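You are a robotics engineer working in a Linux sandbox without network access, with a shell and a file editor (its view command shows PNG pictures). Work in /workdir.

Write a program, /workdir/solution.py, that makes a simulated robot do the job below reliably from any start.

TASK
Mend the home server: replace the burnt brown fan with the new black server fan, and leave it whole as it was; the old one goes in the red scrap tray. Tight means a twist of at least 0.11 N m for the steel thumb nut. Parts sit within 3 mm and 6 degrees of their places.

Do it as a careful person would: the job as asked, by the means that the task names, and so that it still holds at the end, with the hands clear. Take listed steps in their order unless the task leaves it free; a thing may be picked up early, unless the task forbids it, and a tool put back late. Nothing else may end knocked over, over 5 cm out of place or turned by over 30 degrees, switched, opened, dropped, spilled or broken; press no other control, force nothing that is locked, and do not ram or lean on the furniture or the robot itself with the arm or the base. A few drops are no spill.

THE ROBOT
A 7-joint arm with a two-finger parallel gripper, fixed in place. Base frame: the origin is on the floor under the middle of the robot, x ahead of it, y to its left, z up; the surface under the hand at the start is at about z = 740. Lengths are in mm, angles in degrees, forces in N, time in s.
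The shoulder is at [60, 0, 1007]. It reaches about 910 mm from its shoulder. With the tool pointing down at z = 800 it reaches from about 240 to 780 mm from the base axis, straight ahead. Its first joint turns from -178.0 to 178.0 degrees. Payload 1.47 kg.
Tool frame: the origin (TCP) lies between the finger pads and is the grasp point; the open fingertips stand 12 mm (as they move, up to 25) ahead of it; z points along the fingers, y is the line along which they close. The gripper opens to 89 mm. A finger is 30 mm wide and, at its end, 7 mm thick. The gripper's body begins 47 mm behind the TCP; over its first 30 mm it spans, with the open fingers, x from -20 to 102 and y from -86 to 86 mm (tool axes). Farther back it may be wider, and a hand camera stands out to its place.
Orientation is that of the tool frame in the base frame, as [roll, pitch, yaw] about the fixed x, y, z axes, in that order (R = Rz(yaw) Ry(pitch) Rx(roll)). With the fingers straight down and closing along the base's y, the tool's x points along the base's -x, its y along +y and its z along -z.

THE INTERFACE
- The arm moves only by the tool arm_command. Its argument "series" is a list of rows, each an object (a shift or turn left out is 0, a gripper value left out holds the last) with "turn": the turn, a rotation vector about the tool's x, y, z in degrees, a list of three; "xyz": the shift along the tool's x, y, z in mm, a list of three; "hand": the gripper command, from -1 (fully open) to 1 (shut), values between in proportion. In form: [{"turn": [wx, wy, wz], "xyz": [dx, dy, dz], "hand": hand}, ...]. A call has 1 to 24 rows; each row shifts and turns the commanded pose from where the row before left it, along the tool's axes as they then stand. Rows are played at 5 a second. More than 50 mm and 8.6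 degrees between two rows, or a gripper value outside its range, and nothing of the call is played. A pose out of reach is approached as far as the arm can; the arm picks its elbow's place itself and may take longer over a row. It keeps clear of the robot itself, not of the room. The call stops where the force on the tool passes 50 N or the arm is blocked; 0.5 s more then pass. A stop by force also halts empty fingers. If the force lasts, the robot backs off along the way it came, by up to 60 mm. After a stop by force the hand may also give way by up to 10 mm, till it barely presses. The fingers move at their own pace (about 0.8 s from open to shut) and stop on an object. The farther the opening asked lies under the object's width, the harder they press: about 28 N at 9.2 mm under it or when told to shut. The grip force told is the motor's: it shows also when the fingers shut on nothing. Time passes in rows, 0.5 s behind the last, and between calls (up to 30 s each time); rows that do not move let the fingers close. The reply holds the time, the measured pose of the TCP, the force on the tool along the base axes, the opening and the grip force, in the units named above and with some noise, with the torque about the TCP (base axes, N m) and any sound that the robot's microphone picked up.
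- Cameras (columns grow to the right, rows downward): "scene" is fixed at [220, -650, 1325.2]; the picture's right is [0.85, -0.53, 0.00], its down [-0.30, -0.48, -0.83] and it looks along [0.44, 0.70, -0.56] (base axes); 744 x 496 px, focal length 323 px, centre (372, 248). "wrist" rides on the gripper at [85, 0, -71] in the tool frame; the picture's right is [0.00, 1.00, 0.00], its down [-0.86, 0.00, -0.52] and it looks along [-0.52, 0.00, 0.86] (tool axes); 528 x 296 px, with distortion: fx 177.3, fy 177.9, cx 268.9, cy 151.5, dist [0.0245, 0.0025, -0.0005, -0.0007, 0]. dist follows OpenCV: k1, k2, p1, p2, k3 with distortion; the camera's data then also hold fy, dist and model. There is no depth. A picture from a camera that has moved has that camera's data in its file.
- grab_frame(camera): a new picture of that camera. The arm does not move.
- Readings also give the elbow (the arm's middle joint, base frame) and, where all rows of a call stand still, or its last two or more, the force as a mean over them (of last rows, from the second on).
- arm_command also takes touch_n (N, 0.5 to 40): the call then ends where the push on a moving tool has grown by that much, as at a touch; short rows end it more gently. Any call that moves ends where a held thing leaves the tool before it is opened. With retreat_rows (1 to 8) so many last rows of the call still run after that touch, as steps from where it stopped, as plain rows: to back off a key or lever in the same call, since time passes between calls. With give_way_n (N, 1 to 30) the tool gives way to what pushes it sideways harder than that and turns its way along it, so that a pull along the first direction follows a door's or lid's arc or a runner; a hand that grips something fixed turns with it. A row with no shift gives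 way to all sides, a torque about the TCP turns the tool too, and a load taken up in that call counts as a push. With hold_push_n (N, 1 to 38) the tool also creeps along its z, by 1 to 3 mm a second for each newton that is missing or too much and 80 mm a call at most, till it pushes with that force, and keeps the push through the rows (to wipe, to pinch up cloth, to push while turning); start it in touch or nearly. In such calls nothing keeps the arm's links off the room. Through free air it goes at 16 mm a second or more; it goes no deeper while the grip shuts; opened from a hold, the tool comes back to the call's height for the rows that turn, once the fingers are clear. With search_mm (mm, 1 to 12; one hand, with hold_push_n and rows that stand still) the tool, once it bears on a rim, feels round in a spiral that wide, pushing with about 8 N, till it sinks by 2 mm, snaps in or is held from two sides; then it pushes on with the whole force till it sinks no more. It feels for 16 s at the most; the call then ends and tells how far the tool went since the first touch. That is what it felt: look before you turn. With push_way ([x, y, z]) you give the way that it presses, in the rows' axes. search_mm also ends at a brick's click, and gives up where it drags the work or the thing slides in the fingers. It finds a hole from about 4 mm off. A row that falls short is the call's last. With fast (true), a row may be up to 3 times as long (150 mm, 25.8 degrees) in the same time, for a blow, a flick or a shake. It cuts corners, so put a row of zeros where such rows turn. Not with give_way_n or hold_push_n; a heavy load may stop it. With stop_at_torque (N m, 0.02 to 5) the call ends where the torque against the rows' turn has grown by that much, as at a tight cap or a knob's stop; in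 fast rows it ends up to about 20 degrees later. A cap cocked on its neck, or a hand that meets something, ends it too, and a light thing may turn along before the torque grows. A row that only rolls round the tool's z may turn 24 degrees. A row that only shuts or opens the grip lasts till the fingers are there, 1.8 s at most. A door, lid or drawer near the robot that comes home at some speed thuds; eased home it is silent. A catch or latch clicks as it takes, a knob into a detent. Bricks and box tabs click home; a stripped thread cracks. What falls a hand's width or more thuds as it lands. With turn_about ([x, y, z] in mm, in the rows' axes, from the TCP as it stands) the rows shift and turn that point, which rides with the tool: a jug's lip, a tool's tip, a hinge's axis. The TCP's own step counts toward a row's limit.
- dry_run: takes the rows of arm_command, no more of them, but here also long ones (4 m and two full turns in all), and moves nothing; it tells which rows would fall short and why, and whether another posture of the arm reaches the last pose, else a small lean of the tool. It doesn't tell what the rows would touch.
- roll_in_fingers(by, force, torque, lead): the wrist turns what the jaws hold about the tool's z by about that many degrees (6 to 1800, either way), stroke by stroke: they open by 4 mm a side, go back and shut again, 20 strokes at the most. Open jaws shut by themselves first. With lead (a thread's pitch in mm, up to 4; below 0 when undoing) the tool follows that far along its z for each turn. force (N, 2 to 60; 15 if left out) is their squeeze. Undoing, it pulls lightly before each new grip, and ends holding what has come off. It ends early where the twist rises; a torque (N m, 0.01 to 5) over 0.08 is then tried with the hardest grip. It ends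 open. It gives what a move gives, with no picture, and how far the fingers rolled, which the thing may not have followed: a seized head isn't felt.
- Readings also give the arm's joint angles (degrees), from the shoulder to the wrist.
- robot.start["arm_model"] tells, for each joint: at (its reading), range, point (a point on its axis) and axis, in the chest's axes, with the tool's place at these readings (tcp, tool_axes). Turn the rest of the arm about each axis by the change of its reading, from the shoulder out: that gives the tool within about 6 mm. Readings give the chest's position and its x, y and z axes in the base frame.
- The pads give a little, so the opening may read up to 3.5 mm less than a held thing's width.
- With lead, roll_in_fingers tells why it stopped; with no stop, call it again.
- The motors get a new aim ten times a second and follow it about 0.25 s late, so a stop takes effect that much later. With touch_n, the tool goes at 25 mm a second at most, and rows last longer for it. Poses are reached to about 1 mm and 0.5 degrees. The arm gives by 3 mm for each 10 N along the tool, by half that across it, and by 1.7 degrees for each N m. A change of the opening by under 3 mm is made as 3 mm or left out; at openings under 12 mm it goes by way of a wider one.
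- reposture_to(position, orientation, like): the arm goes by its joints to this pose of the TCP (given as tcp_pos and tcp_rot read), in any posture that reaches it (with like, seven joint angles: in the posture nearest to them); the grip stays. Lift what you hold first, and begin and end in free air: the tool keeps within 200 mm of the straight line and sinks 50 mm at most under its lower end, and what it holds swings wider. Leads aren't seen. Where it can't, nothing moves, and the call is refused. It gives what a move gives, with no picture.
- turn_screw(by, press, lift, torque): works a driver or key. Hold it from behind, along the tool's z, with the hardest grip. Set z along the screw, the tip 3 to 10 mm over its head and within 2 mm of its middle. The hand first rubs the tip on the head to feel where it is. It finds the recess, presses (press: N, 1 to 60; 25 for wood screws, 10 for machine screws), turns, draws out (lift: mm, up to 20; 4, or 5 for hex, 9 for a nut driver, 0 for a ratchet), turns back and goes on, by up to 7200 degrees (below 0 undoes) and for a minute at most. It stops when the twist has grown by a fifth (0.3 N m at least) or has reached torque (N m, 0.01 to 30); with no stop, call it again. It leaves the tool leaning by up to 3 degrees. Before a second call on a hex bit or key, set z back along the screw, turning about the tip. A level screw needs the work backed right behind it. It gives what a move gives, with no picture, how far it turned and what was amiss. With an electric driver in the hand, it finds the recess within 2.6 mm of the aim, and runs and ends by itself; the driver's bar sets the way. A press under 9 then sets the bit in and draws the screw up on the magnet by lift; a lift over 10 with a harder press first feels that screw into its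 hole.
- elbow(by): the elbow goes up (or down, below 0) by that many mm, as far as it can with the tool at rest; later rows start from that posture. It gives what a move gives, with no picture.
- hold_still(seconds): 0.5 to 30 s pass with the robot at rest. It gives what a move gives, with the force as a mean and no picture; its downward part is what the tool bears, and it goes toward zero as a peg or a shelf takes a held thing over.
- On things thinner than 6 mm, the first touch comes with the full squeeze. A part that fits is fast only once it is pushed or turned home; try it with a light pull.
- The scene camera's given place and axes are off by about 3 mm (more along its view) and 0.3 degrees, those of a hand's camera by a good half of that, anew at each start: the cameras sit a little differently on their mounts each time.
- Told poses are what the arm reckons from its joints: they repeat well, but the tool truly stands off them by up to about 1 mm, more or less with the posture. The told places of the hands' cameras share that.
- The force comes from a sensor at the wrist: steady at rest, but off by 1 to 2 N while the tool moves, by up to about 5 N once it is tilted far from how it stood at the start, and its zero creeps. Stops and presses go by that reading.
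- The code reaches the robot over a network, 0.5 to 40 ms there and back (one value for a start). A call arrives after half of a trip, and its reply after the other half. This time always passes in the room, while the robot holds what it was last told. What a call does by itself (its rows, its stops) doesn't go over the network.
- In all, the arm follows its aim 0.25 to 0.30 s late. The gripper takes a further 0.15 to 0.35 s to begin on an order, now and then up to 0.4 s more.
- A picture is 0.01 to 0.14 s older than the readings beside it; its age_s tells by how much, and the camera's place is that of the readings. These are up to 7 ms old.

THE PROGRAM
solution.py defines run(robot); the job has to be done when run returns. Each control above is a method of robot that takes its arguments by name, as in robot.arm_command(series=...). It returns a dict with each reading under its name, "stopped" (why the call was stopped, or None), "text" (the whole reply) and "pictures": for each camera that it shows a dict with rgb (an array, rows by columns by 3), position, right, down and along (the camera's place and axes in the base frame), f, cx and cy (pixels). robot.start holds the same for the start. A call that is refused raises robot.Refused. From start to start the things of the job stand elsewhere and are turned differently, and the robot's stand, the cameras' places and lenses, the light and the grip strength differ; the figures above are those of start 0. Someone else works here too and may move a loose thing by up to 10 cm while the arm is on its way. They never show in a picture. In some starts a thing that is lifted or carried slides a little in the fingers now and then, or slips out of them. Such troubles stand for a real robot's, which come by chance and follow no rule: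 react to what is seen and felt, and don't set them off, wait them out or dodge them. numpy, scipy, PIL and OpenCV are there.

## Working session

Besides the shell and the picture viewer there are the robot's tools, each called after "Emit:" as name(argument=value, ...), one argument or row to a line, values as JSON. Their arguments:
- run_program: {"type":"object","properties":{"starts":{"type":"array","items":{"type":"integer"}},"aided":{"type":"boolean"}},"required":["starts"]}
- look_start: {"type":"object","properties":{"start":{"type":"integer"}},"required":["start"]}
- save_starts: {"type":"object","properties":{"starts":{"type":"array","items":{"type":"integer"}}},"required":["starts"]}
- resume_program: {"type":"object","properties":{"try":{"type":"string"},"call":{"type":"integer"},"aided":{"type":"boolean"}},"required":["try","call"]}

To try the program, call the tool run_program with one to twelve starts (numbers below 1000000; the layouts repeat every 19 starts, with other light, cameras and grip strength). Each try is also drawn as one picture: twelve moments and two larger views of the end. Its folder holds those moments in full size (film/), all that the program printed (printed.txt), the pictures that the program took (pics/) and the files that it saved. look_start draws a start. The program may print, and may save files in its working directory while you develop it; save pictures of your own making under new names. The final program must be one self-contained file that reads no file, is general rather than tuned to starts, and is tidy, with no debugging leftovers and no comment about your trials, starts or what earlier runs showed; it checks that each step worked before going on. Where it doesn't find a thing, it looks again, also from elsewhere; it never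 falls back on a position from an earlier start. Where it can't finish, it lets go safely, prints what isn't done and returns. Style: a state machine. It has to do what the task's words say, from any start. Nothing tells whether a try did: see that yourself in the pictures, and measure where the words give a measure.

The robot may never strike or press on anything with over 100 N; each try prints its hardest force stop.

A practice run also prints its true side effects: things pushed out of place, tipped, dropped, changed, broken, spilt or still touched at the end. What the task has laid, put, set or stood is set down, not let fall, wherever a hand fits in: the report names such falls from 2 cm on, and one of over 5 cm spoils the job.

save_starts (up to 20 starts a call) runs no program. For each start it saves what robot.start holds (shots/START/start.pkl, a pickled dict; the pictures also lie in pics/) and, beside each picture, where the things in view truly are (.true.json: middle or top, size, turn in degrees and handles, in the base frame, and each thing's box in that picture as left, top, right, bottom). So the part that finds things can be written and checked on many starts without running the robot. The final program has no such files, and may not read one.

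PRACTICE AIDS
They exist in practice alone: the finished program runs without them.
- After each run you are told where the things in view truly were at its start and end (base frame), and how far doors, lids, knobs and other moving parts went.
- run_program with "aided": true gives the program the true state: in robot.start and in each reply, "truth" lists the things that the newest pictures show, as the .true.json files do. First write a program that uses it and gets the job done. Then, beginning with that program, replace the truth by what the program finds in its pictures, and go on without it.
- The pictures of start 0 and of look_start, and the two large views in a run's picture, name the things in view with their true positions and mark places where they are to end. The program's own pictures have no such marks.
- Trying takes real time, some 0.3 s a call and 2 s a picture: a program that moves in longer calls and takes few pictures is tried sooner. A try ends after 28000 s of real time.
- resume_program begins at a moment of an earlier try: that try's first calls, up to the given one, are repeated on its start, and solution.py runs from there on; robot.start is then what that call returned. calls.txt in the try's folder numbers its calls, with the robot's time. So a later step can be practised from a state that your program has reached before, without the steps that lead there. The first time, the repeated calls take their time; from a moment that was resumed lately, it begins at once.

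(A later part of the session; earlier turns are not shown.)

```bash
cd /workdir && cat dev/build.sh && cat dev/shim.py && cat dev/x_wall.py && tail -60 solution.py
```

```text
#!/bin/sh
cd /workdir/dev
if [ "$1" = final ]; then cat src/*.py > ../solution.py; else cat src/*.py shim.py > ../solution.py; fi
python -m py_compile ../solution.py && wc -l ../solution.py


# ======== development logging (not part of the final program) ========
import pickle as _pk, traceback as _tb, time as _time
_SKIP = ('time_s', 'tcp_pos', 'tcp_rot', 'force', 'wrist_torque', 'grip_width', 'finger_force', 'joint angles', 'elbow',
         'chest position', 'chest axes', 'mean force', 'truth', "joints allow a turn about the tool's z of")
_DROP = {'*': 0.0}; _SEED = 0
class _Log:
    def __init__(s, r):
        s._r = r; s.start = r.start; s.Refused = r.Refused; s.n = 0; s.f = open('log.txt', 'w'); s.truth = {}; s.t = 0; s.recent = []; s.now = []
    def last_truth(s, part):
        key = {'burnt fan': 'burnt', 'new fan': 'black', 'bar': 'blue fan bar'}.get(part.name, 'thumb nut')
        return [(t['centre'], t['yaw'], t['tilt']) for t in s.now if key in t['name'] and 'centre' in t]
    def w(s, *a):
        print(*a, file=s.f, flush=True)
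    def __getattr__(s, name):
        def call(**kw):
            s.n += 1
            l = getattr(s._r, name)(**kw)
            if name == 'grab_frame':
                out = []; s.recent = s.recent[-3:] + [l.get('truth') or []]; s.now = list({(t['name'], tuple(t.get('centre', ()))): t for x in s.recent for t in x}.values())
                for t in l.get('truth') or []:
                    if 'centre' in t and 'leaf' not in t['name']:
                        v = (tuple(t['centre']), t['yaw'], t['tilt'])
                        if v not in s.truth.setdefault(t['name'], [])[-(3 if 'black' in t['name'] else 2 if 'nut' in t['name'] else 1):]:
                            s.truth[t['name']].append(v); out.append('%s %s y%s t%s' % (t['name'], [int(x) for x in v[0]], v[1], v[2]))
                s.w(s.n, 'PIC', ' ; '.join(out))
            else:
                s.t = l['time_s']
                extra = [x for x in l['text'].split('\n') if x.split(':')[0] not in _SKIP]
                s.w(s.n, name[:4], len(kw.get('series', ())), {k: v for k, v in kw.items() if k not in ('series', 'position', 'like', 'orientation')} or '',
                    't', l['time_s'], l['tcp_pos'], l['tcp_rot'], 'F', l['force'], 'T', l['wrist_torque'][2], 'w', l['grip_width'], l['finger_force'],
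                    'J', [round(x) for x in l['joint angles'][2:3] + l['joint angles'][4:]], 'e', (np.array(l['tcp_pos']) - s.job.arm.aim).round(1).tolist(), ' / '.join(extra)[:260])
            return l
        return call
def _fmt(x):
    if isinstance(x, Frame): return 'F(%.1f,%.1f,%.2f)' % (*x.origin, x.yaw)
    if isinstance(x, Pose): return 'P(%.1f,%.1f,%.1f,f%.1f,l%.0f,t%.0f)' % (*x.point, x.z, x.facing, x.lean, x.tilt)
    if isinstance(x, Body): return 'B(%.1f,%.1f,%.1f tilt%.0f x%s z%s)' % (*x.centre, np.degrees(np.arccos(np.clip(x.axes[2, 2], -1, 1))), x.axes[:, 0].round(2).tolist(), x.axes[:, 2].round(2).tolist())
    if isinstance(x, np.ndarray): return str(x.round(2).tolist())
    if isinstance(x, (tuple, list)): return '(' + ','.join(map(_fmt, x)) + ')'
    if isinstance(x, float): return '%.2f' % x
    if isinstance(x, Part): return x.name
    return getattr(x, '__name__', None) or (str(x) if isinstance(x, (int, str, bool, type(None))) else type(x).__name__)
def run(robot):
    r = _Log(robot); g = globals()
    def traced(f, name):
        def t(*a, **k):
            try:
                v = f(*a, **k)
            except Exception as e:
                r.w('  !', name, type(e).__name__, e); raise
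            r.w('  >', name, '=', _fmt(v)); return v
        t.__name__ = name
        return t
    def state(f, name):
        def t(self):
            r.w('== %s %s call %d t %s' % (name, self.part and self.part.name, r.n, r.t))
            if name not in ('choose',):
                d = {k: v for k, v in self.__dict__.items() if k in ('mount', 'table_z', 'server', 'tray', 'air')}
                r.w('   ', {k: _fmt(v) for k, v in d.items() if k != 'mount' or name == 'undo_nut'})
            return f(self)
        t.__name__ = name
        return t
    for n in ('find_nut', 'find_fan', 'find_bar', 'find_tray', 'find_clamped_bars', 'calibrate'): g[n] = traced(g[n], n)
    Likeness.best = traced(Likeness.best, 'like')
    for n in ('offset_in_hand', 'clear_parking', 'grasp_for', 'tray_pose', 'touch_top', 'comes_free', 'spot', 'unwind'):
        if hasattr(Job, n): setattr(Job, n, traced(getattr(Job, n), n))
    for n in ('find_server', 'calibrate', 'recover', 'park', 'fetch', 'undo_nut', 'lift_bar', 'pull_fan', 'scrap_fan', 'fit_fan', 'fit_bar', 'fit_nut', 'tighten_nut', 'inspect', 'give_up', 'memorise', 'search_nearby', 'search_server', 'search_table', 'search_map', 'shift'):
        setattr(Job, n, state(getattr(Job, n), n))
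    _fb, _lr, _sd = find_body, Job.lower_round, Job.set_down
    def fb(sights, skin, xy, levels):
        b = _fb(sights, skin, xy, levels)
        q = b and [float(e / a) for e, a in [agreement(sights, skin, b.centre[None], b.axes[None])]]
        r.w('  > find_body =', _fmt(b), q, 'true', r.last_truth(r.job.part))
        ims = []
        for s in sights:
            a = np.clip(s.plan.rgb, 0, 255).astype(np.uint8).copy(); e = np.dstack([(s.evidence * 127 + 128).astype(np.uint8)] * 3).copy()
            if b:
                c = s.plan.cells(b.points(skin)); h = cv2.convexHull(np.round(c).astype(np.int32))
                cv2.polylines(e, [h], True, (255, 0, 0)); m = np.clip(np.round(c.mean(0)).astype(int), 0, None); k = 70 if skin is not BAR.skin else 130
                a, e = (np.pad(i, ((k, 2 * k + 200), (k, 2 * k + 200), (0, 0)))[m[1]:m[1] + 2 * k, m[0]:m[0] + 2 * k] for i in (a, e))
            ims.append(np.vstack([a, e]))
        cv2.imwrite('fit_%03d.png' % r.n, np.hstack(ims)[:, :, ::-1])
        with open('fit_%03d.pkl' % r.n, 'wb') as f:
            _pk.dump(dict(part=r.job.part.name, xy=xy, levels=levels, truth=r.last_truth(r.job.part), views=[(v.picture, v.clear) for v in r.views[-4:]], mount=r.job.mount,
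                          sights=[dict(origin=s.plan.frame.origin, yaw=s.plan.frame.yaw, z=s.plan.z, middle=s.plan.middle, evidence=s.evidence.astype(np.float16), veil=s.veil.astype(np.int16)) for s in sights]), f)
        return b
    g['find_body'] = fb
    g['nut_at_rest'] = traced(nut_at_rest, 'find_body nut_at_rest')
    _sn = Job.snap; r.views = []
    def sn(self):
        v = _sn(self); r.views = r.views[-3:] + [v]; return v
    Job.snap = sn
    Job.lower_round = lambda self, pose, opening, **k: (r.w('  > lower_round', _fmt(pose), round(opening, 1)), _lr(self, pose, opening, **k))[1]
    Job.set_down = lambda self, pose, **k: (r.w('  > set_down', _fmt(pose)), _sd(self, pose, **k))[1]
    rng = np.random.default_rng(int(np.asarray(robot.start['pictures']['wrist']['rgb']).sum()) + _SEED)
    plan = {'k': None, 'done': set()}
    _nh, _pl = Job.now_holds, Arm.play
    def nh(self, hold, tries_left=0, **k):
        key = (self.part.name, tries_left > 0); plan['k'] = None
        if key not in plan['done'] and hold == self.part.kind.hold:
            plan['done'].add(key)
            if rng.random() < _DROP.get(self.part.name, _DROP['*']):
                plan['k'] = int(rng.integers(1, 26 if tries_left else 14)) if rng.random() < 0.5 else int(rng.integers(3, 6))
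        return _nh(self, hold, tries_left, **k)
    def pl(self, way, opening=None, **limits):
        if self.holding and plan['k'] is not None and not limits and opening is None:
            if plan['k'] > len(way):
                plan['k'] -= len(way)
            else:
                k, plan['k'] = plan['k'], None
                _pl(self, way[:k]); self.holding = False
                p, ax = self.aim, self.aim_axes; rows = [(p, ax)]; angle = 0
                if p[2] > r.job.z(70) and rng.random() < 0.8:
                    angle = rng.uniform(20, 52 if p[2] > r.job.z(110) else 32); d = self.bearing(p) + rng.uniform(60, 100) * rng.choice((-1, 1)); axis = -at(towards(d + 90), 0)
                    if r.job.part.kind is BAR:
                        axis = ax[:, 0] * np.sign(axis @ ax[:, 0])
                    rows = [(p, Rotation.from_rotvec(axis * angle * i / 7, degrees=True).as_matrix() @ ax) for i in range(1, 8)]
                    _pl(self, rows)
                r.w('INJECT', r.job.part.name, p.round(), 'tilt', round(angle))
                _pl(self, rows[-1:], 70); _pl(self, rows[::-1] + [(p, ax)], 0)
                raise Dropped
        return _pl(self, way, opening, **limits)
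    Job.now_holds, Arm.play = nh, pl
    _print = print
    def p(*a, **k):
        if 'file' in k: return _print(*a, **k)
        _print('[%d]' % r.n, *a); r.w('PRINT', *a)
    g['print'] = p
    r.job = Job(r)
    if '_experiment' in g: _experiment(r, rng)
    try:
        r.job.run()
    except Exception:
        _print(_tb.format_exc()[-900:]); r.w(_tb.format_exc())
    _print('calls', r.n, 't', r.t)

def _experiment(r, rng):
    def find_server(j):
        j.mount = np.array(MOUNT); j.table_z = 739.9; j.server = Frame((597, 331), -61.37)
        for u, turn in ((0, 0), (0, 180), (90, 180), (-90, 180)):
            j.stations[u, turn] = Likeness(j.look(j.station(u, turn=turn), FULL_OPENING), j.server, j.z(30))
        j.map_table(); j.stations['high'] = Likeness(j.table.views[2], j.server, j.z(30)); j.tray = j.seek_tray()
        j.old_fan.place, j.old_fan.frame, j.new_fan.place = 'tray', j.tray, 'server'
        for n, p in zip(j.nuts, ((483.1, 469.1), (717.1, 181.1))):
            n.place, n.frame, n.tight = 'table', Frame(p, 140), False
        j.surveys[NUT] = j.surveys[FAN] = j.survey_server()
        return j.choose
    Job.find_server = find_server
    def sn(self):
        v = _sn(self); r.views = r.views[-3:] + [v]; return v
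    Job.snap = sn
    Job.lower_round = lambda self, pose, opening, **k: (r.w('  > lower_round', _fmt(pose), round(opening, 1)), _lr(self, pose, opening, **k))[1]
    Job.set_down = lambda self, pose, **k: (r.w('  > set_down', _fmt(pose)), _sd(self, pose, **k))[1]
    rng = np.random.default_rng(int(np.asarray(robot.start['pictures']['wrist']['rgb']).sum()) + _SEED)
    plan = {'k': None, 'done': set()}
    _nh, _pl = Job.now_holds, Arm.play
    def nh(self, hold, tries_left=0, **k):
        key = (self.part.name, tries_left > 0); plan['k'] = None
        if key not in plan['done'] and hold == self.part.kind.hold:
            plan['done'].add(key)
            if rng.random() < _DROP.get(self.part.name, _DROP['*']):
                plan['k'] = int(rng.integers(1, 26 if tries_left else 14)) if rng.random() < 0.5 else int(rng.integers(3, 6))
        return _nh(self, hold, tries_left, **k)
    def pl(self, way, opening=None, **limits):
        if self.holding and plan['k'] is not None and not limits and opening is None:
            if plan['k'] > len(way):
                plan['k'] -= len(way)
            else:
                k, plan['k'] = plan['k'], None
                _pl(self, way[:k]); self.holding = False
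                p, ax = self.aim, self.aim_axes; rows = [(p, ax)]; angle = 0
                if p[2] > r.job.z(70) and rng.random() < 0.8:
                    angle = rng.uniform(20, 52 if p[2] > r.job.z(110) else 32); d = self.bearing(p) + rng.uniform(60, 100) * rng.choice((-1, 1)); axis = -at(towards(d + 90), 0)
                    if r.job.part.kind is BAR:
                        axis = ax[:, 0] * np.sign(axis @ ax[:, 0])
                    rows = [(p, Rotation.from_rotvec(axis * angle * i / 7, degrees=True).as_matrix() @ ax) for i in range(1, 8)]
                    _pl(self, rows)
                r.w('INJECT', r.job.part.name, p.round(), 'tilt', round(angle))
                _pl(self, rows[-1:], 70); _pl(self, rows[::-1] + [(p, ax)], 0)
                raise Dropped
        return _pl(self, way, opening, **limits)
    Job.now_holds, Arm.play = nh, pl
    _print = print
    def p(*a, **k):
        if 'file' in k: return _print(*a, **k)
        _print('[%d]' % r.n, *a); r.w('PRINT', *a)
    g['print'] = p
    r.job = Job(r)
    if '_experiment' in g: _experiment(r, rng)
    try:
        r.job.run()
    except Exception:
        _print(_tb.format_exc()[-900:]); r.w(_tb.format_exc())
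    _print('calls', r.n, 't', r.t)

def _experiment(r, rng):
    def find_server(j):
        j.mount = np.array(MOUNT); j.table_z = 739.9; j.server = Frame((597, 331), -61.37)
        for u, turn in ((0, 0), (0, 180), (90, 180), (-90, 180)):
            j.stations[u, turn] = Likeness(j.look(j.station(u, turn=turn), FULL_OPENING), j.server, j.z(30))
        j.map_table(); j.stations['high'] = Likeness(j.table.views[2], j.server, j.z(30)); j.tray = j.seek_tray()
        j.old_fan.place, j.old_fan.frame, j.new_fan.place = 'tray', j.tray, 'server'
        for n, p in zip(j.nuts, ((483.1, 469.1), (717.1, 181.1))):
            n.place, n.frame, n.tight = 'table', Frame(p, 140), False
        j.surveys[NUT] = j.surveys[FAN] = j.survey_server()
        return j.choose
    Job.find_server = find_server
MOUNT = [-0.01, -0.11, 0.07, -0.35, -1.26, 3.81]
```

```bash
cd /workdir && wc -l dev/src/* && diff <(cat dev/src_v5/*.py) <(cat dev/src/*.py)
```

```text
  108 dev/src/a_head.py
  130 dev/src/b_view.py
  178 dev/src/c_find.py
  141 dev/src/d_table.py
  202 dev/src/d_tumble.py
  248 dev/src/e_arm.py
 1028 dev/src/f_job.py
 2035 total
334,335c334,335
< def find_fan(view, guess, z, within, turn_range=180):
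<     """A fan by the white arrow on its top; the arrow points along the frame's v."""
---
> def match_fan(view, guess, z, within, turn_range):
>     """A fan by the white arrow on its dark top, and its score; the arrow points along the frame's v."""
339c339,350
<     return frame if score > 0.68 and arrow.mean() > 2 * top.mean() else None
---
>     return frame, score if arrow.mean() > 2 * top.mean() else 0.0
> 
> 
> def find_fan(view, guess, z, within, turn_range=None):
>     """A fan near the guess. Where its turn is not known, the arrow has to be plain and is tried both ways round."""
>     if turn_range is not None:
>         frame, score = match_fan(view, guess, z, within, turn_range)
>         return frame if score > 0.68 else None
>     fit = match_fan(view, guess, z, within, 180)
>     reverse = match_fan(view, fit[0].moved(2 * ARROW_OFFSET, 0, 180), z, 4, 6)
>     frame, score = fit if fit[1] > reverse[1] else reverse
>     return frame if score > 0.76 else None
684c695
< def gleam(sight, centre):
---
> def gleam(sight, centre, on_table):
689c700,701
<     image = np.maximum(white - ground, 0) * (radius < 20) * (sight.evidence > 0)
---
>     before_wall = on_table & plan.seen & (sight.evidence > -0.3) & (sight.veil < centre[2] + NUT_WIDTH / 2)
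>     image = np.maximum(white - ground, 0) * (radius < 20) * ((sight.evidence > 0) | before_wall)
706c718
<     gleams, fits = [(sight.plan, gleam(sight, body.centre)) for sight in sights], []
---
>     gleams, fits = [(sight.plan, gleam(sight, body.centre, floor is not None)) for sight in sights], []
1263c1275
<         """Plans of the server from four sides, without the places of the nuts."""
---
>         """Plans of the server from four sides, without the nuts' places on the studs and on the table."""
1266,1267c1278,1281
<         for view, nut in product(views, self.nuts):
<             view.hide(at(self.server.point(nut.slot), self.z(NUT.seat + NUT_HEIGHT / 2)) + 1.25 * NUT.skin.points)
---
>         places = [(self.server.point(nut.slot), NUT.seat) for nut in self.nuts]
>         places += [(nut.frame.origin, 0) for nut in self.nuts if nut.place == 'table']
>         for view, (point, level) in product(views, places):
>             view.hide(at(point, self.z(level + NUT_HEIGHT / 2)) + 1.25 * NUT.skin.points)
1293c1307
<         footing = np.vstack([frame.corners(np.multiply(part.kind.size, 0.8)), frame.origin])
---
>         footing = np.vstack([frame.corners(np.multiply(part.kind.size, 0.8) - 6), frame.origin])
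```

```bash
cd /workdir && sed -i "s/rng = np.random.default_rng(int(np.asarray(robot.start\['pictures'\]\['wrist'\]\['rgb'\]).sum()) + _SEED)/rng = np.random.default_rng(0)/" solution.py && grep -n "default_rng" solution.py && python -m py_compile solution.py && grep -n "robot.start" solution.py
```

```text
653:    random = np.random.default_rng(0)
2132:    rng = np.random.default_rng(0)
802:        self.reading = robot.start
805:        model = robot.start['arm_model']
809:        self.shoulder = np.array(robot.start['chest position']) + joints[0] @ np.array(robot.start['chest axes'])
1337:        sightings = [entry for picture in self.robot.start['pictures'].values()
```

Emit:
resume_program(
  try="035_start129",
  call=328,
  aided=true,
)

```text
start 129: the program ran to its end; ended at 945 s after 212 calls; force stops 0; side effects: none; picture: runs/037_start129/film.png
truly, at the start (base frame, mm): open home server middle [616.0, 340.0, 770.0], turned -61.0 degrees; black server fan middle [573.0, 376.0, 765.0], turned -61.0 degrees; black server fan middle [798.0, 228.0, 760.0], turned 36.0 degrees; black server fan middle [623.0, 285.0, 765.0], turned -61.0 degrees; blue fan bar middle [598.0, 330.0, 793.0], turned -61.0 degrees; steel thumb nut middle [555.0, 409.0, 794.0], turned -61.0 degrees; steel thumb nut middle [641.0, 251.0, 794.0], turned -61.0 degrees; burnt brown fan middle [598.0, 330.0, 765.0], turned -61.0 degrees; red scrap tray top [416.0, 548.0, 744.0], turned -45.0 degrees
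truly, at the end (base frame, mm): open home server middle [616.0, 340.0, 770.0], turned -61.0 degrees; black server fan middle [573.0, 376.0, 765.0], turned -62.0 degrees; black server fan middle [598.0, 330.0, 765.0], turned -61.0 degrees; black server fan middle [623.0, 284.0, 765.0], turned -61.0 degrees; blue fan bar middle [597.0, 330.0, 793.0], turned -62.0 degrees; steel thumb nut middle [555.0, 409.0, 794.0], turned -149.0 degrees; steel thumb nut middle [641.0, 251.0, 794.0], turned -72.0 degrees; burnt brown fan middle [409.0, 541.0, 758.0], turned 45.0 degrees; red scrap tray top [416.0, 548.0, 744.0], turned -45.0 degrees; server leaflet middle [759.0, 525.0, 883.0], turned -45.0 degrees; red scrap tray middle [416.0, 548.0, 754.0], turned -45.0 degrees
[212] Done: the new fan is in, the bar is clamped, and the burnt fan is in the tray.
calls 212 t 945.2
```

```bash
cd /workdir && grep -E "^==|PRINT|spot|find_body|  !" runs/037_start129/log.txt | cut -c1-220 | head -60; sed -i "s/rng = np.random.default_rng(int(np.asarray(robot.start\['pictures'\]\['wrist'\]\['rgb'\]).sum()) + _SEED)/rng = np.random.default_rng(int(sum(np.asarray(p['rgb']).sum() for p in robot.start['pictures'].values())) + _SEED)/" dev/shim.py; python dev/names.py; sh dev/build.sh final
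```

```text
== fetch left nut call 30 t 614.6
  > spot = None
  > spot = F(518.7,451.4,140.00)
  > spot = F(518.6,451.5,140.00)
  > spot = F(518.6,451.5,140.00)
== shift left nut call 37 t 620.1
== search_nearby left nut call 47 t 642.3
  > find_body = B(379.6,408.1,744.5 tilt2 x[0.25, 0.97, -0.02] z[-0.02, 0.03, 1.0]) [0.9997743205977675] true [([380.0, 408.0, 746.0], -44.0, 0)]
  > find_body nut_at_rest = B(379.1,408.1,746.4 tilt0 x[1.0, 0.0, 0.0] z[0.0, 0.0, 1.0])
  > spot = F(378.7,408.1,0.00)
== fetch left nut call 55 t 652.2
  > spot = F(379.0,408.0,0.00)
  > spot = F(379.1,408.2,0.00)
== fit_nut left nut call 65 t 669.5
== tighten_nut left nut call 71 t 680.1
== fetch right nut call 134 t 802.7
  > spot = F(717.1,181.6,140.00)
  > spot = F(717.0,181.5,140.00)
== fit_nut right nut call 143 t 813.9
== tighten_nut right nut call 149 t 823.2
== inspect right nut call 208 t 937.7
PRINT Done: the new fan is in, the bar is clamped, and the burnt fan is in the tray.
unused: []
self attrs missing: set()
long lines: 0
2035 ../solution.py
```

```bash
cd /workdir && sed -n 1,420p solution.py
```

```text
"""Replace the burnt fan of the home server: nuts off, bar off, fans swapped, bar on, nuts tight."""
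from collections import Counter
from contextlib import suppress
from dataclasses import dataclass, field, replace
from itertools import product

import cv2
import numpy as np
from scipy.optimize import least_squares
from scipy.spatial.transform import Rotation

# The parts, in mm. Heights count from the table.
STUD_SPAN = 180.0
NUT_TOP = 60.5
NUT_HEIGHT = 13.0
NUT_WIDTH = 20.0
NUT_PROFILE = ((2.7, 6.5), (10, 6.5), (10, -3.5), (6, -3.5), (6, -6.5), (2.7, -6.5))
PITCH = 0.8
BAR_SEAT = 45.0
BAR_SIZE = (204.0, 14.0)
BAR_PLATE = 3.0
HANDLE_SIZE = (60.0, 12.0)
HANDLE_TOP = 17.0
FAN_SIZE = (40.0, 28.0)
FAN_HEIGHT = 40.0
FAN_SEAT = 5.0
FAN_SLOTS = (-52.0, 0.0, 52.0)
ARROW_OFFSET = 12.4
CASE_SIZE = (264.0, 213.0)
CASE_OFFSET = 21.0
CASE_BLOCKS = (  # u, v, length, width, height
    (0, 21, 264, 213, 5), (-131, 21, 3, 213, 31), (131, 21, 3, 213, 31), (0, -84, 264, 3, 31), (0, 127, 264, 3, 31),
    (-60, -64, 100, 33, 20), (60, -64, 100, 33, 20), (0, 0, 152, 34, 19), (-90, 0, 11, 11, 61), (90, 0, 11, 11, 61),
    (-77, 88, 37, 60, 26), (0, 89, 56, 49, 28), (102, 86, 49, 81, 26))
TRAY_SIZE = (120.0, 100.0)
TRAY_FLOOR = 4.0
TRAY_RIM = 28.0
TALL = 260.0

# The hand.
FULL_OPENING = 88.8
FINGER_TIP = 25.0
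FINGER_WIDTH = 30.0
STRONG_LEAN = 30.0
UP = np.array([0.0, 0.0, 1.0])


# ---------------------------------------------------------------- geometry

def wrap(angle, period=360.0):
    return (angle + period / 2) % period - period / 2


def shortfall(value, wanted):
    return np.maximum(wanted - value, 0)


def heading(vector):
    return float(np.degrees(np.arctan2(vector[1], vector[0])))


def towards(angle):
    return np.array([np.cos(np.radians(angle)), np.sin(np.radians(angle))])


def at(point, z):
    return np.array([point[0], point[1], z], float)


def unit(vector):
    return vector / np.linalg.norm(vector)


def distance(a, b):
    return float(np.hypot(a[0] - b[0], a[1] - b[1]))


def pointing_down(facing, lean=0.0, tilt=0.0):
    """Tool axes: camera side towards `facing`, fingertips swung that way by `lean` and sideways by `tilt` degrees."""
    return Rotation.from_euler('ZYX', (facing, -lean, 180 + tilt), degrees=True).as_matrix()


class Frame:
    """A place and a direction on the table; u runs along the direction, v to its left."""

    def __init__(self, origin, yaw=0.0):
        self.origin = np.array(origin[:2], float)
        self.yaw = float(yaw)
        self.axes = np.array([towards(yaw), towards(yaw + 90)])

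    def point(self, u, v=0.0):
        return self.origin + np.multiply.outer(u, self.axes[0]) + np.multiply.outer(v, self.axes[1])

    def local(self, points):
        return (np.asarray(points)[..., :2] - self.origin) @ self.axes.T

    def moved(self, u, v=0.0, turn=0.0):
        return Frame(self.point(u, v), self.yaw + turn)

    def corners(self, size):
        return self.point(np.array((-1, 1, 1, -1)) * size[0] / 2, np.array((-1, -1, 1, 1)) * size[1] / 2)

    def gap(self, points, size):
        """Distance of the points from a rectangle of this size round the origin."""
        outside = np.maximum(np.abs(self.local(points)) - np.divide(size, 2), 0)
        return np.linalg.norm(outside, axis=-1)


# ---------------------------------------------------------------- pictures

class View:
    """A picture and its camera; `mount` is the camera's turn and shift away from its told place."""

    def __init__(self, picture, mount=np.zeros(6)):
        self.picture = picture
        self.rgb = np.asarray(picture['rgb'])
        self.focal = np.array([picture['f'], picture.get('fy', picture['f'])], float)
        self.centre = np.array([picture['cx'], picture['cy']], float)
        self.lens = np.array(picture.get('dist', np.zeros(5)), float)
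        self.clear = np.ones(self.rgb.shape[:2], np.uint8)
        self.remount(mount)

    def remount(self, mount):
        told = np.array([self.picture['right'], self.picture['down'], self.picture['along']], float)
        self.axes = Rotation.from_rotvec(mount[:3], degrees=True).as_matrix() @ told
        self.position = np.asarray(self.picture['position'], float) + mount[3:] @ told

    def project(self, points):
        seen = (np.asarray(points, float) - self.position) @ self.axes.T
        depth = np.maximum(seen[..., 2], 1.0)
        x, y = seen[..., 0] / depth, seen[..., 1] / depth
        k1, k2, p1, p2, k3 = self.lens
        r = np.minimum(x * x + y * y, 9.0)
        gain = 1 + r * (k1 + r * (k2 + r * k3))
        bent = np.stack([x * gain + 2 * p1 * x * y + p2 * (r + 2 * x * x),
                         y * gain + 2 * p2 * x * y + p1 * (r + 2 * y * y)], -1)
        return np.clip(bent * self.focal + self.centre, -5000, 5000)

    def hide(self, corners):
        """Leaves out the part of the picture that a convex body covers."""
        outline = cv2.convexHull(np.round(self.project(corners)).astype(np.int32))
        cv2.fillConvexPoly(self.clear, outline, 0)

    def hide_fingers(self, tcp, axes, opening):
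        pad, tip = opening / 2, finger_tip(opening)
        for side in (-1, 1):
            finger = [(x, side * y, z) for x in (-17, 17)
                      for y, z in ((pad - 1, tip + 2), (pad + 10, tip + 2), (pad - 1, -20), (pad + 20, -20))]
            link = [(x, side * y, z) for x in (-20, 20)
                    for y, z in ((pad, tip - 38), (pad + 26, tip - 38), (min(pad, 20), -50), (pad + 52, -50))]
            self.hide(tcp + np.array(finger) @ axes.T)
            self.hide(tcp + np.array(link) @ axes.T)
        self.hide(tcp + np.array([(x, y, z) for x in (-20, 22) for y in (-86, 86) for z in (-44, -70)]) @ axes.T)


def finger_tip(opening):
    """How far the fingertips stand ahead of the TCP."""
    return float(np.interp(opening, (28, 45, 60, 89), (FINGER_TIP, 23.5, 21, 12)))


class Plan:
    """What a view shows of a level plane, as seen from straight above; columns run along u, rows along v."""

    def __init__(self, view, frame, z, half, step):
        self.frame, self.z, self.step, self.camera = frame, z, step, view.position
        self.middle = np.round(np.broadcast_to(half, 2) / step).astype(int)
        self.u, self.v = np.meshgrid(*[np.arange(-n, n + 1) * step for n in self.middle])
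        self.xy = frame.point(self.u, self.v)
        pixels = view.project(np.dstack([self.xy, np.full(self.u.shape, z)])).astype(np.float32)
        self.rgb = cv2.remap(view.rgb, pixels, None, cv2.INTER_CUBIC,
                             borderMode=cv2.BORDER_REPLICATE).astype(np.float32)
        self.seen = cv2.remap(view.clear, pixels, None, cv2.INTER_NEAREST) > 0
        self.grey = self.rgb.mean(axis=2)

    def point(self, column, row):
        return self.frame.point((column - self.middle[0]) * self.step, (row - self.middle[1]) * self.step)

    def cells(self, points):
        """Column and row at which points of any height show."""
        stretch = (self.camera[2] - self.z) / (self.camera[2] - points[..., 2:])
        return self.frame.local(self.camera + (points - self.camera) * stretch) / self.step + self.middle

    def read(self, image, points):
        """The image's values where a table of points shows."""
        return cv2.remap(image.astype(np.float32), self.cells(points).astype(np.float32), None, cv2.INTER_LINEAR)

    def ring_mean(self, image, inner, outer):
        n = int(outer / self.step) + 1
        radius = np.hypot(*np.mgrid[-n:n + 1, -n:n + 1]) * self.step
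        ring = np.clip(np.minimum(radius - inner, outer - radius) / self.step + 0.5, 0, 1)
        return cv2.filter2D(image.astype(np.float32), -1, (ring / ring.sum()).astype(np.float32))


def peak(score):
    """Column and row of the highest score, finer than a pixel, and that score."""
    row, column = np.unravel_index(np.argmax(score[1:-1, 1:-1]), np.subtract(score.shape, 2))
    near = score[row:row + 3, column:column + 3]
    shifts = [np.clip((a - c) / min(2 * (a - 2 * b + c), -1e-9), -0.5, 0.5) for a, b, c in (near[1], near[:, 1])]
    return column + 1 + shifts[0], row + 1 + shifts[1], float(near[1, 1])


def find_nut(view, guess, z, within):
    """The middle of a nut's top face near the guess: an even, colourless disc round a dark hole."""
    step = 0.4 if within < 25 else 0.8
    plan = Plan(view, Frame(guess), z, within + 15, step)
    face = plan.ring_mean(plan.grey, 4.2, 8.2)
    unevenness = np.sqrt(np.maximum(plan.ring_mean(plan.grey ** 2, 4.2, 8.2) - face ** 2, 0))
    hole = face - plan.ring_mean(plan.grey, -1, 3.0)
    outline = np.sqrt(np.maximum(plan.ring_mean(plan.grey ** 2, 11.5, 14) + face ** 2
                                 - 2 * face * plan.ring_mean(plan.grey, 11.5, 14), 0))
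    tint = plan.ring_mean(np.ptp(plan.rgb, axis=2), 4.2, 8.2)
    score = hole / (unevenness + 0.03 * face + 1)
    score *= (outline > 0.1 * face) & (tint < 0.33 * face) & (plan.ring_mean(plan.seen, -1, 7) > 0.99)
    score *= np.hypot(plan.u, plan.v) <= within
    column, row, best = peak(score)
    if best < 1.2:
        return None
    close = distance_map(plan, column, row) < 2.0
    column, row, _ = peak(cv2.GaussianBlur(hole, (0, 0), 0.8 / step) * close)
    return plan.point(column, row)


def distance_map(plan, column, row):
    return np.hypot(plan.u - (column - plan.middle[0]) * plan.step, plan.v - (row - plan.middle[1]) * plan.step)


def calibrate(sightings, bar, z):
    """Fits the hand camera's mount and the bar's frame to sightings (picture, side, pixel) of the two nuts."""
    def misfit(values):
        frame = bar.moved(*values[6:])
        errors = [View(picture, values[:6]).project(at(frame.point(side * STUD_SPAN / 2), z)) - pixel
                  for picture, side, pixel in sightings]
        return np.concatenate([np.ravel(errors) / 0.4, values[:3] / 0.3, values[3:6] / (2, 2, 4)])

    fit = least_squares(misfit, np.zeros(9), loss='soft_l1', f_scale=2.0)
    return fit.x[:6], bar.moved(*fit.x[6:]), 0.4 * float(np.median(np.abs(fit.fun[:-6])))


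def blueness(rgb):
    red, green, blue = np.moveaxis(rgb, -1, 0)
    return np.clip((blue - np.maximum(red, 0.4 * red + 0.6 * green)) / (blue + 25) / 0.4 - 0.25, 0, 1)


def redness(rgb):
    red, green, blue = np.moveaxis(rgb, -1, 0)
    return np.clip((red - green - np.abs(green - blue)) / (red + 15) / 0.16 - 0.8, 0, 1)


def brownness(rgb):
    red, green, blue = np.moveaxis(rgb, -1, 0)
    warmth = np.clip((red - blue) / (red + blue + 15) / 0.05 - 1.5, 0, 1)
    return warmth * (red > green) * (green > 0.3 * red + 0.7 * blue)


def greyness(rgb):
    return np.clip(4 - np.ptp(rgb, axis=-1) / (rgb.mean(axis=-1) + 10) / 0.085, 0, 1)


def box(u, v, length, width):
    """Signed distance from a rectangle's outline, below zero inside."""
    return np.maximum(np.abs(u) - length / 2, np.abs(v) - width / 2)


def arrow_shape(u, v):
    across = np.abs(u - ARROW_OFFSET)
    shaft = box(across, v + 4.8, 4.2, 18.0)
    head = np.maximum(2.7 - v, 0.86 * across + 0.51 * (v - 13.4))
    return np.minimum(shaft, head), box(u - 2, v, 36, 27) < 0


def bar_shape(u, v):
    hole = 3.25 - np.hypot(np.abs(u) - STUD_SPAN / 2, v)
    return np.maximum(box(u, v, *BAR_SIZE), hole), (box(u, v, *BAR_SIZE) < 9) & (np.abs(u) > 20)


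def bar_hole_shape(u, v):
    return np.maximum(np.abs(v) - BAR_SIZE[1] / 2, 3.25 - np.hypot(u, v)), box(u, v, 14, 12) < 0


def clamped_bar_shape(u, v):
    return box(u, v, STUD_SPAN - NUT_WIDTH, BAR_SIZE[1] + 2), box(u, v, 290, 70) < 0


def tray_shape(u, v):
    return box(u, v, *TRAY_SIZE), box(u, v, *TRAY_SIZE) < 25


def match(plan, image, shape, radius, turns, faint, allowed=True):
    """Where a shape, bright on dark, fits the image best: its frame and the correlation.

    `shape` gives the signed distance from its outline and the part of the plane that counts;
    a contrast as low as `faint` is marked down."""
    n = int(radius / plan.step)
    grid = np.dstack(np.meshgrid(*[np.arange(-n, n + 1) * plan.step] * 2))
    seen = plan.seen.astype(np.float32)
    image = (image * seen).astype(np.float32)

    def total(values, weights):
        return cv2.filter2D(values, -1, weights.astype(np.float32), borderType=cv2.BORDER_CONSTANT)

    best, best_score = None, -1.0
    for turn in turns:
        outline, counts = shape(*np.moveaxis(Frame((0, 0), turn).local(grid), -1, 0))
        weight = counts / counts.sum()
        drawn = np.clip(0.5 - outline / (2 * plan.step), 0, 1)
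        share = np.maximum(total(seen, weight), 0.05)
        mean, drawn_mean = total(image, weight) / share, total(seen, weight * drawn) / share
        spread = np.maximum(total(image ** 2, weight) / share - mean ** 2, 0)
        full_spread = np.sum(weight * drawn ** 2) - np.sum(weight * drawn) ** 2
        drawn_spread = np.maximum(total(seen, weight * drawn ** 2) / share - drawn_mean ** 2, 0.6 * full_spread)
        joint = total(image, weight * drawn) / share - mean * drawn_mean
        score = joint / np.sqrt((spread + faint ** 2) * drawn_spread) * np.minimum(share / 0.6, 1) * allowed
        column, row, top = peak(score)
        if top > best_score:
            best, best_score = Frame(plan.point(column, row), plan.frame.yaw + turn), top
    return best, best_score


def find_shape(view, guess, z, within, turn_range, shape, radius, paint, faint, steps):
    """Matches a shape near a guessed frame, first roughly and then finely."""
    turn_step = min(np.degrees(2.5 * steps[0] / radius), 9.0)
    for step in steps:
        plan = Plan(view, guess, z, within + radius, step)
        turns = np.arange(-(turn_range // turn_step), turn_range // turn_step + 1) * turn_step
        guess, score = match(plan, paint(plan.rgb), shape, radius, turns, faint, np.hypot(plan.u, plan.v) <= within)
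        within, turn_range, turn_step = 3 * step, min(turn_range, turn_step), turn_step / 5
    return guess, score


def brightness(rgb):
    return rgb.mean(axis=2)


def match_fan(view, guess, z, within, turn_range):
    """A fan by the white arrow on its dark top, and its score; the arrow points along the frame's v."""
    frame, score = find_shape(view, guess, z, within, turn_range, arrow_shape, 26, brightness, 10, (1.0, 0.4))
    top = Plan(view, frame.moved(-4), z, (9, 10), 1.0).grey
    arrow = Plan(view, frame.moved(ARROW_OFFSET), z, (1, 8), 1.0).grey
    return frame, score if arrow.mean() > 2 * top.mean() else 0.0


def find_fan(view, guess, z, within, turn_range=None):
    """A fan near the guess. Where its turn is not known, the arrow has to be plain and is tried both ways round."""
    if turn_range is not None:
        frame, score = match_fan(view, guess, z, within, turn_range)
        return frame if score > 0.68 else None
    fit = match_fan(view, guess, z, within, 180)
    reverse = match_fan(view, fit[0].moved(2 * ARROW_OFFSET, 0, 180), z, 4, 6)
    frame, score = fit if fit[1] > reverse[1] else reverse
    return frame if score > 0.76 else None


def find_bar(view, guess, z, within, turn_range=90):
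    frame, score = find_shape(view, guess, z, within, turn_range, bar_shape, 114, blueness, 0.1, (2.0, 0.7))
    return frame if score > 0.7 else None


def find_tray(view, guess, z, within):
    frame, score = find_shape(view, guess, z, within, 90, tray_shape, 115, redness, 0.1, (5.0, 2.5))
    return frame if score > 0.7 else None


def find_clamped_bars(view, around, z, within, count):
    """The likeliest places of a blue bar between two nuts, best first, each with its score."""
    plan = Plan(view, Frame(around), z, within + 150, 5.0)
    allowed = np.hypot(plan.u, plan.v) <= within
    found = []
    for _ in range(count):
        rough, score = match(plan, blueness(plan.rgb), clamped_bar_shape, 150, range(-90, 90, 6), 0.05, allowed)
        if score < 0.45:
            break
        allowed &= rough.gap(plan.xy, (0, 0)) > 100
        found.append(find_shape(view, rough, z, 12, 6, clamped_bar_shape, 150, blueness, 0.05, (2.0,)))
    return sorted(found, key=lambda entry: -entry[1])


def texture(plan):
    """The fine pattern of a plan, free of its lighting."""
    fine, broad = (cv2.GaussianBlur(plan.grey, (0, 0), width / plan.step) for width in (1.2 * plan.step, 8))
    return (fine - broad) / (broad + 20) * cv2.erode(plan.seen.astype(np.uint8), np.ones((9, 9)))


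class Likeness:
    """The server's looks from one pose of the hand, by which it is found again as its parts come and go."""

    def __init__(self, view, frame, z):
        self.z = z
        self.patterns = {}
        for step in (2.5, 1.0):
            plan = Plan(view, frame, z, (135, 130), step)
            lasting = (box(plan.u, plan.v - CASE_OFFSET, *CASE_SIZE) < -4) & (np.abs(plan.v) > 24)
            self.patterns[step] = (texture(plan) * lasting).astype(np.float32)

    def best(self, view, guess, step, within, turns):
        pattern = self.patterns[step]
        found = []
        for turn in turns:
            plan = Plan(view, guess.moved(0, 0, turn), self.z, np.add((135, 130), within), step)
            image = texture(plan).astype(np.float32)
            energy = cv2.matchTemplate(image ** 2, (pattern != 0).astype(np.float32), cv2.TM_CCORR)
            score = cv2.matchTemplate(image, pattern, cv2.TM_CCORR) / np.sqrt((energy + 1) * np.sum(pattern ** 2))
            column, row, top = peak(score)
            found.append((top, plan.point(column + pattern.shape[1] // 2, row + pattern.shape[0] // 2)))
        scores = np.array([top for top, _ in found])
        index, _, top = peak(np.tile(np.pad(scores, 1, 'reflect'), (3, 1)))
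        return Frame(found[int(scores.argmax())][1], guess.yaw + np.interp(index - 1, range(len(turns)), turns)), top

    def find(self, view, guess):
        """The bar's frame as the view shows it, or None."""
        frame, score = self.best(view, guess, 1.0, 6, np.arange(-1.5, 1.6, 0.5))
        if score < 0.7:
            rough, _ = self.best(view, guess, 2.5, 130, np.arange(-40, 41, 2.5))
            frame, score = self.best(view, rough, 1.0, 8, np.arange(-2.5, 2.6, 0.5))
        return frame if score > 0.3 else None


# ---------------------------------------------------------------- the table

def case_gap(server, points):
    return server.moved(0, CASE_OFFSET).gap(points, CASE_SIZE)
```

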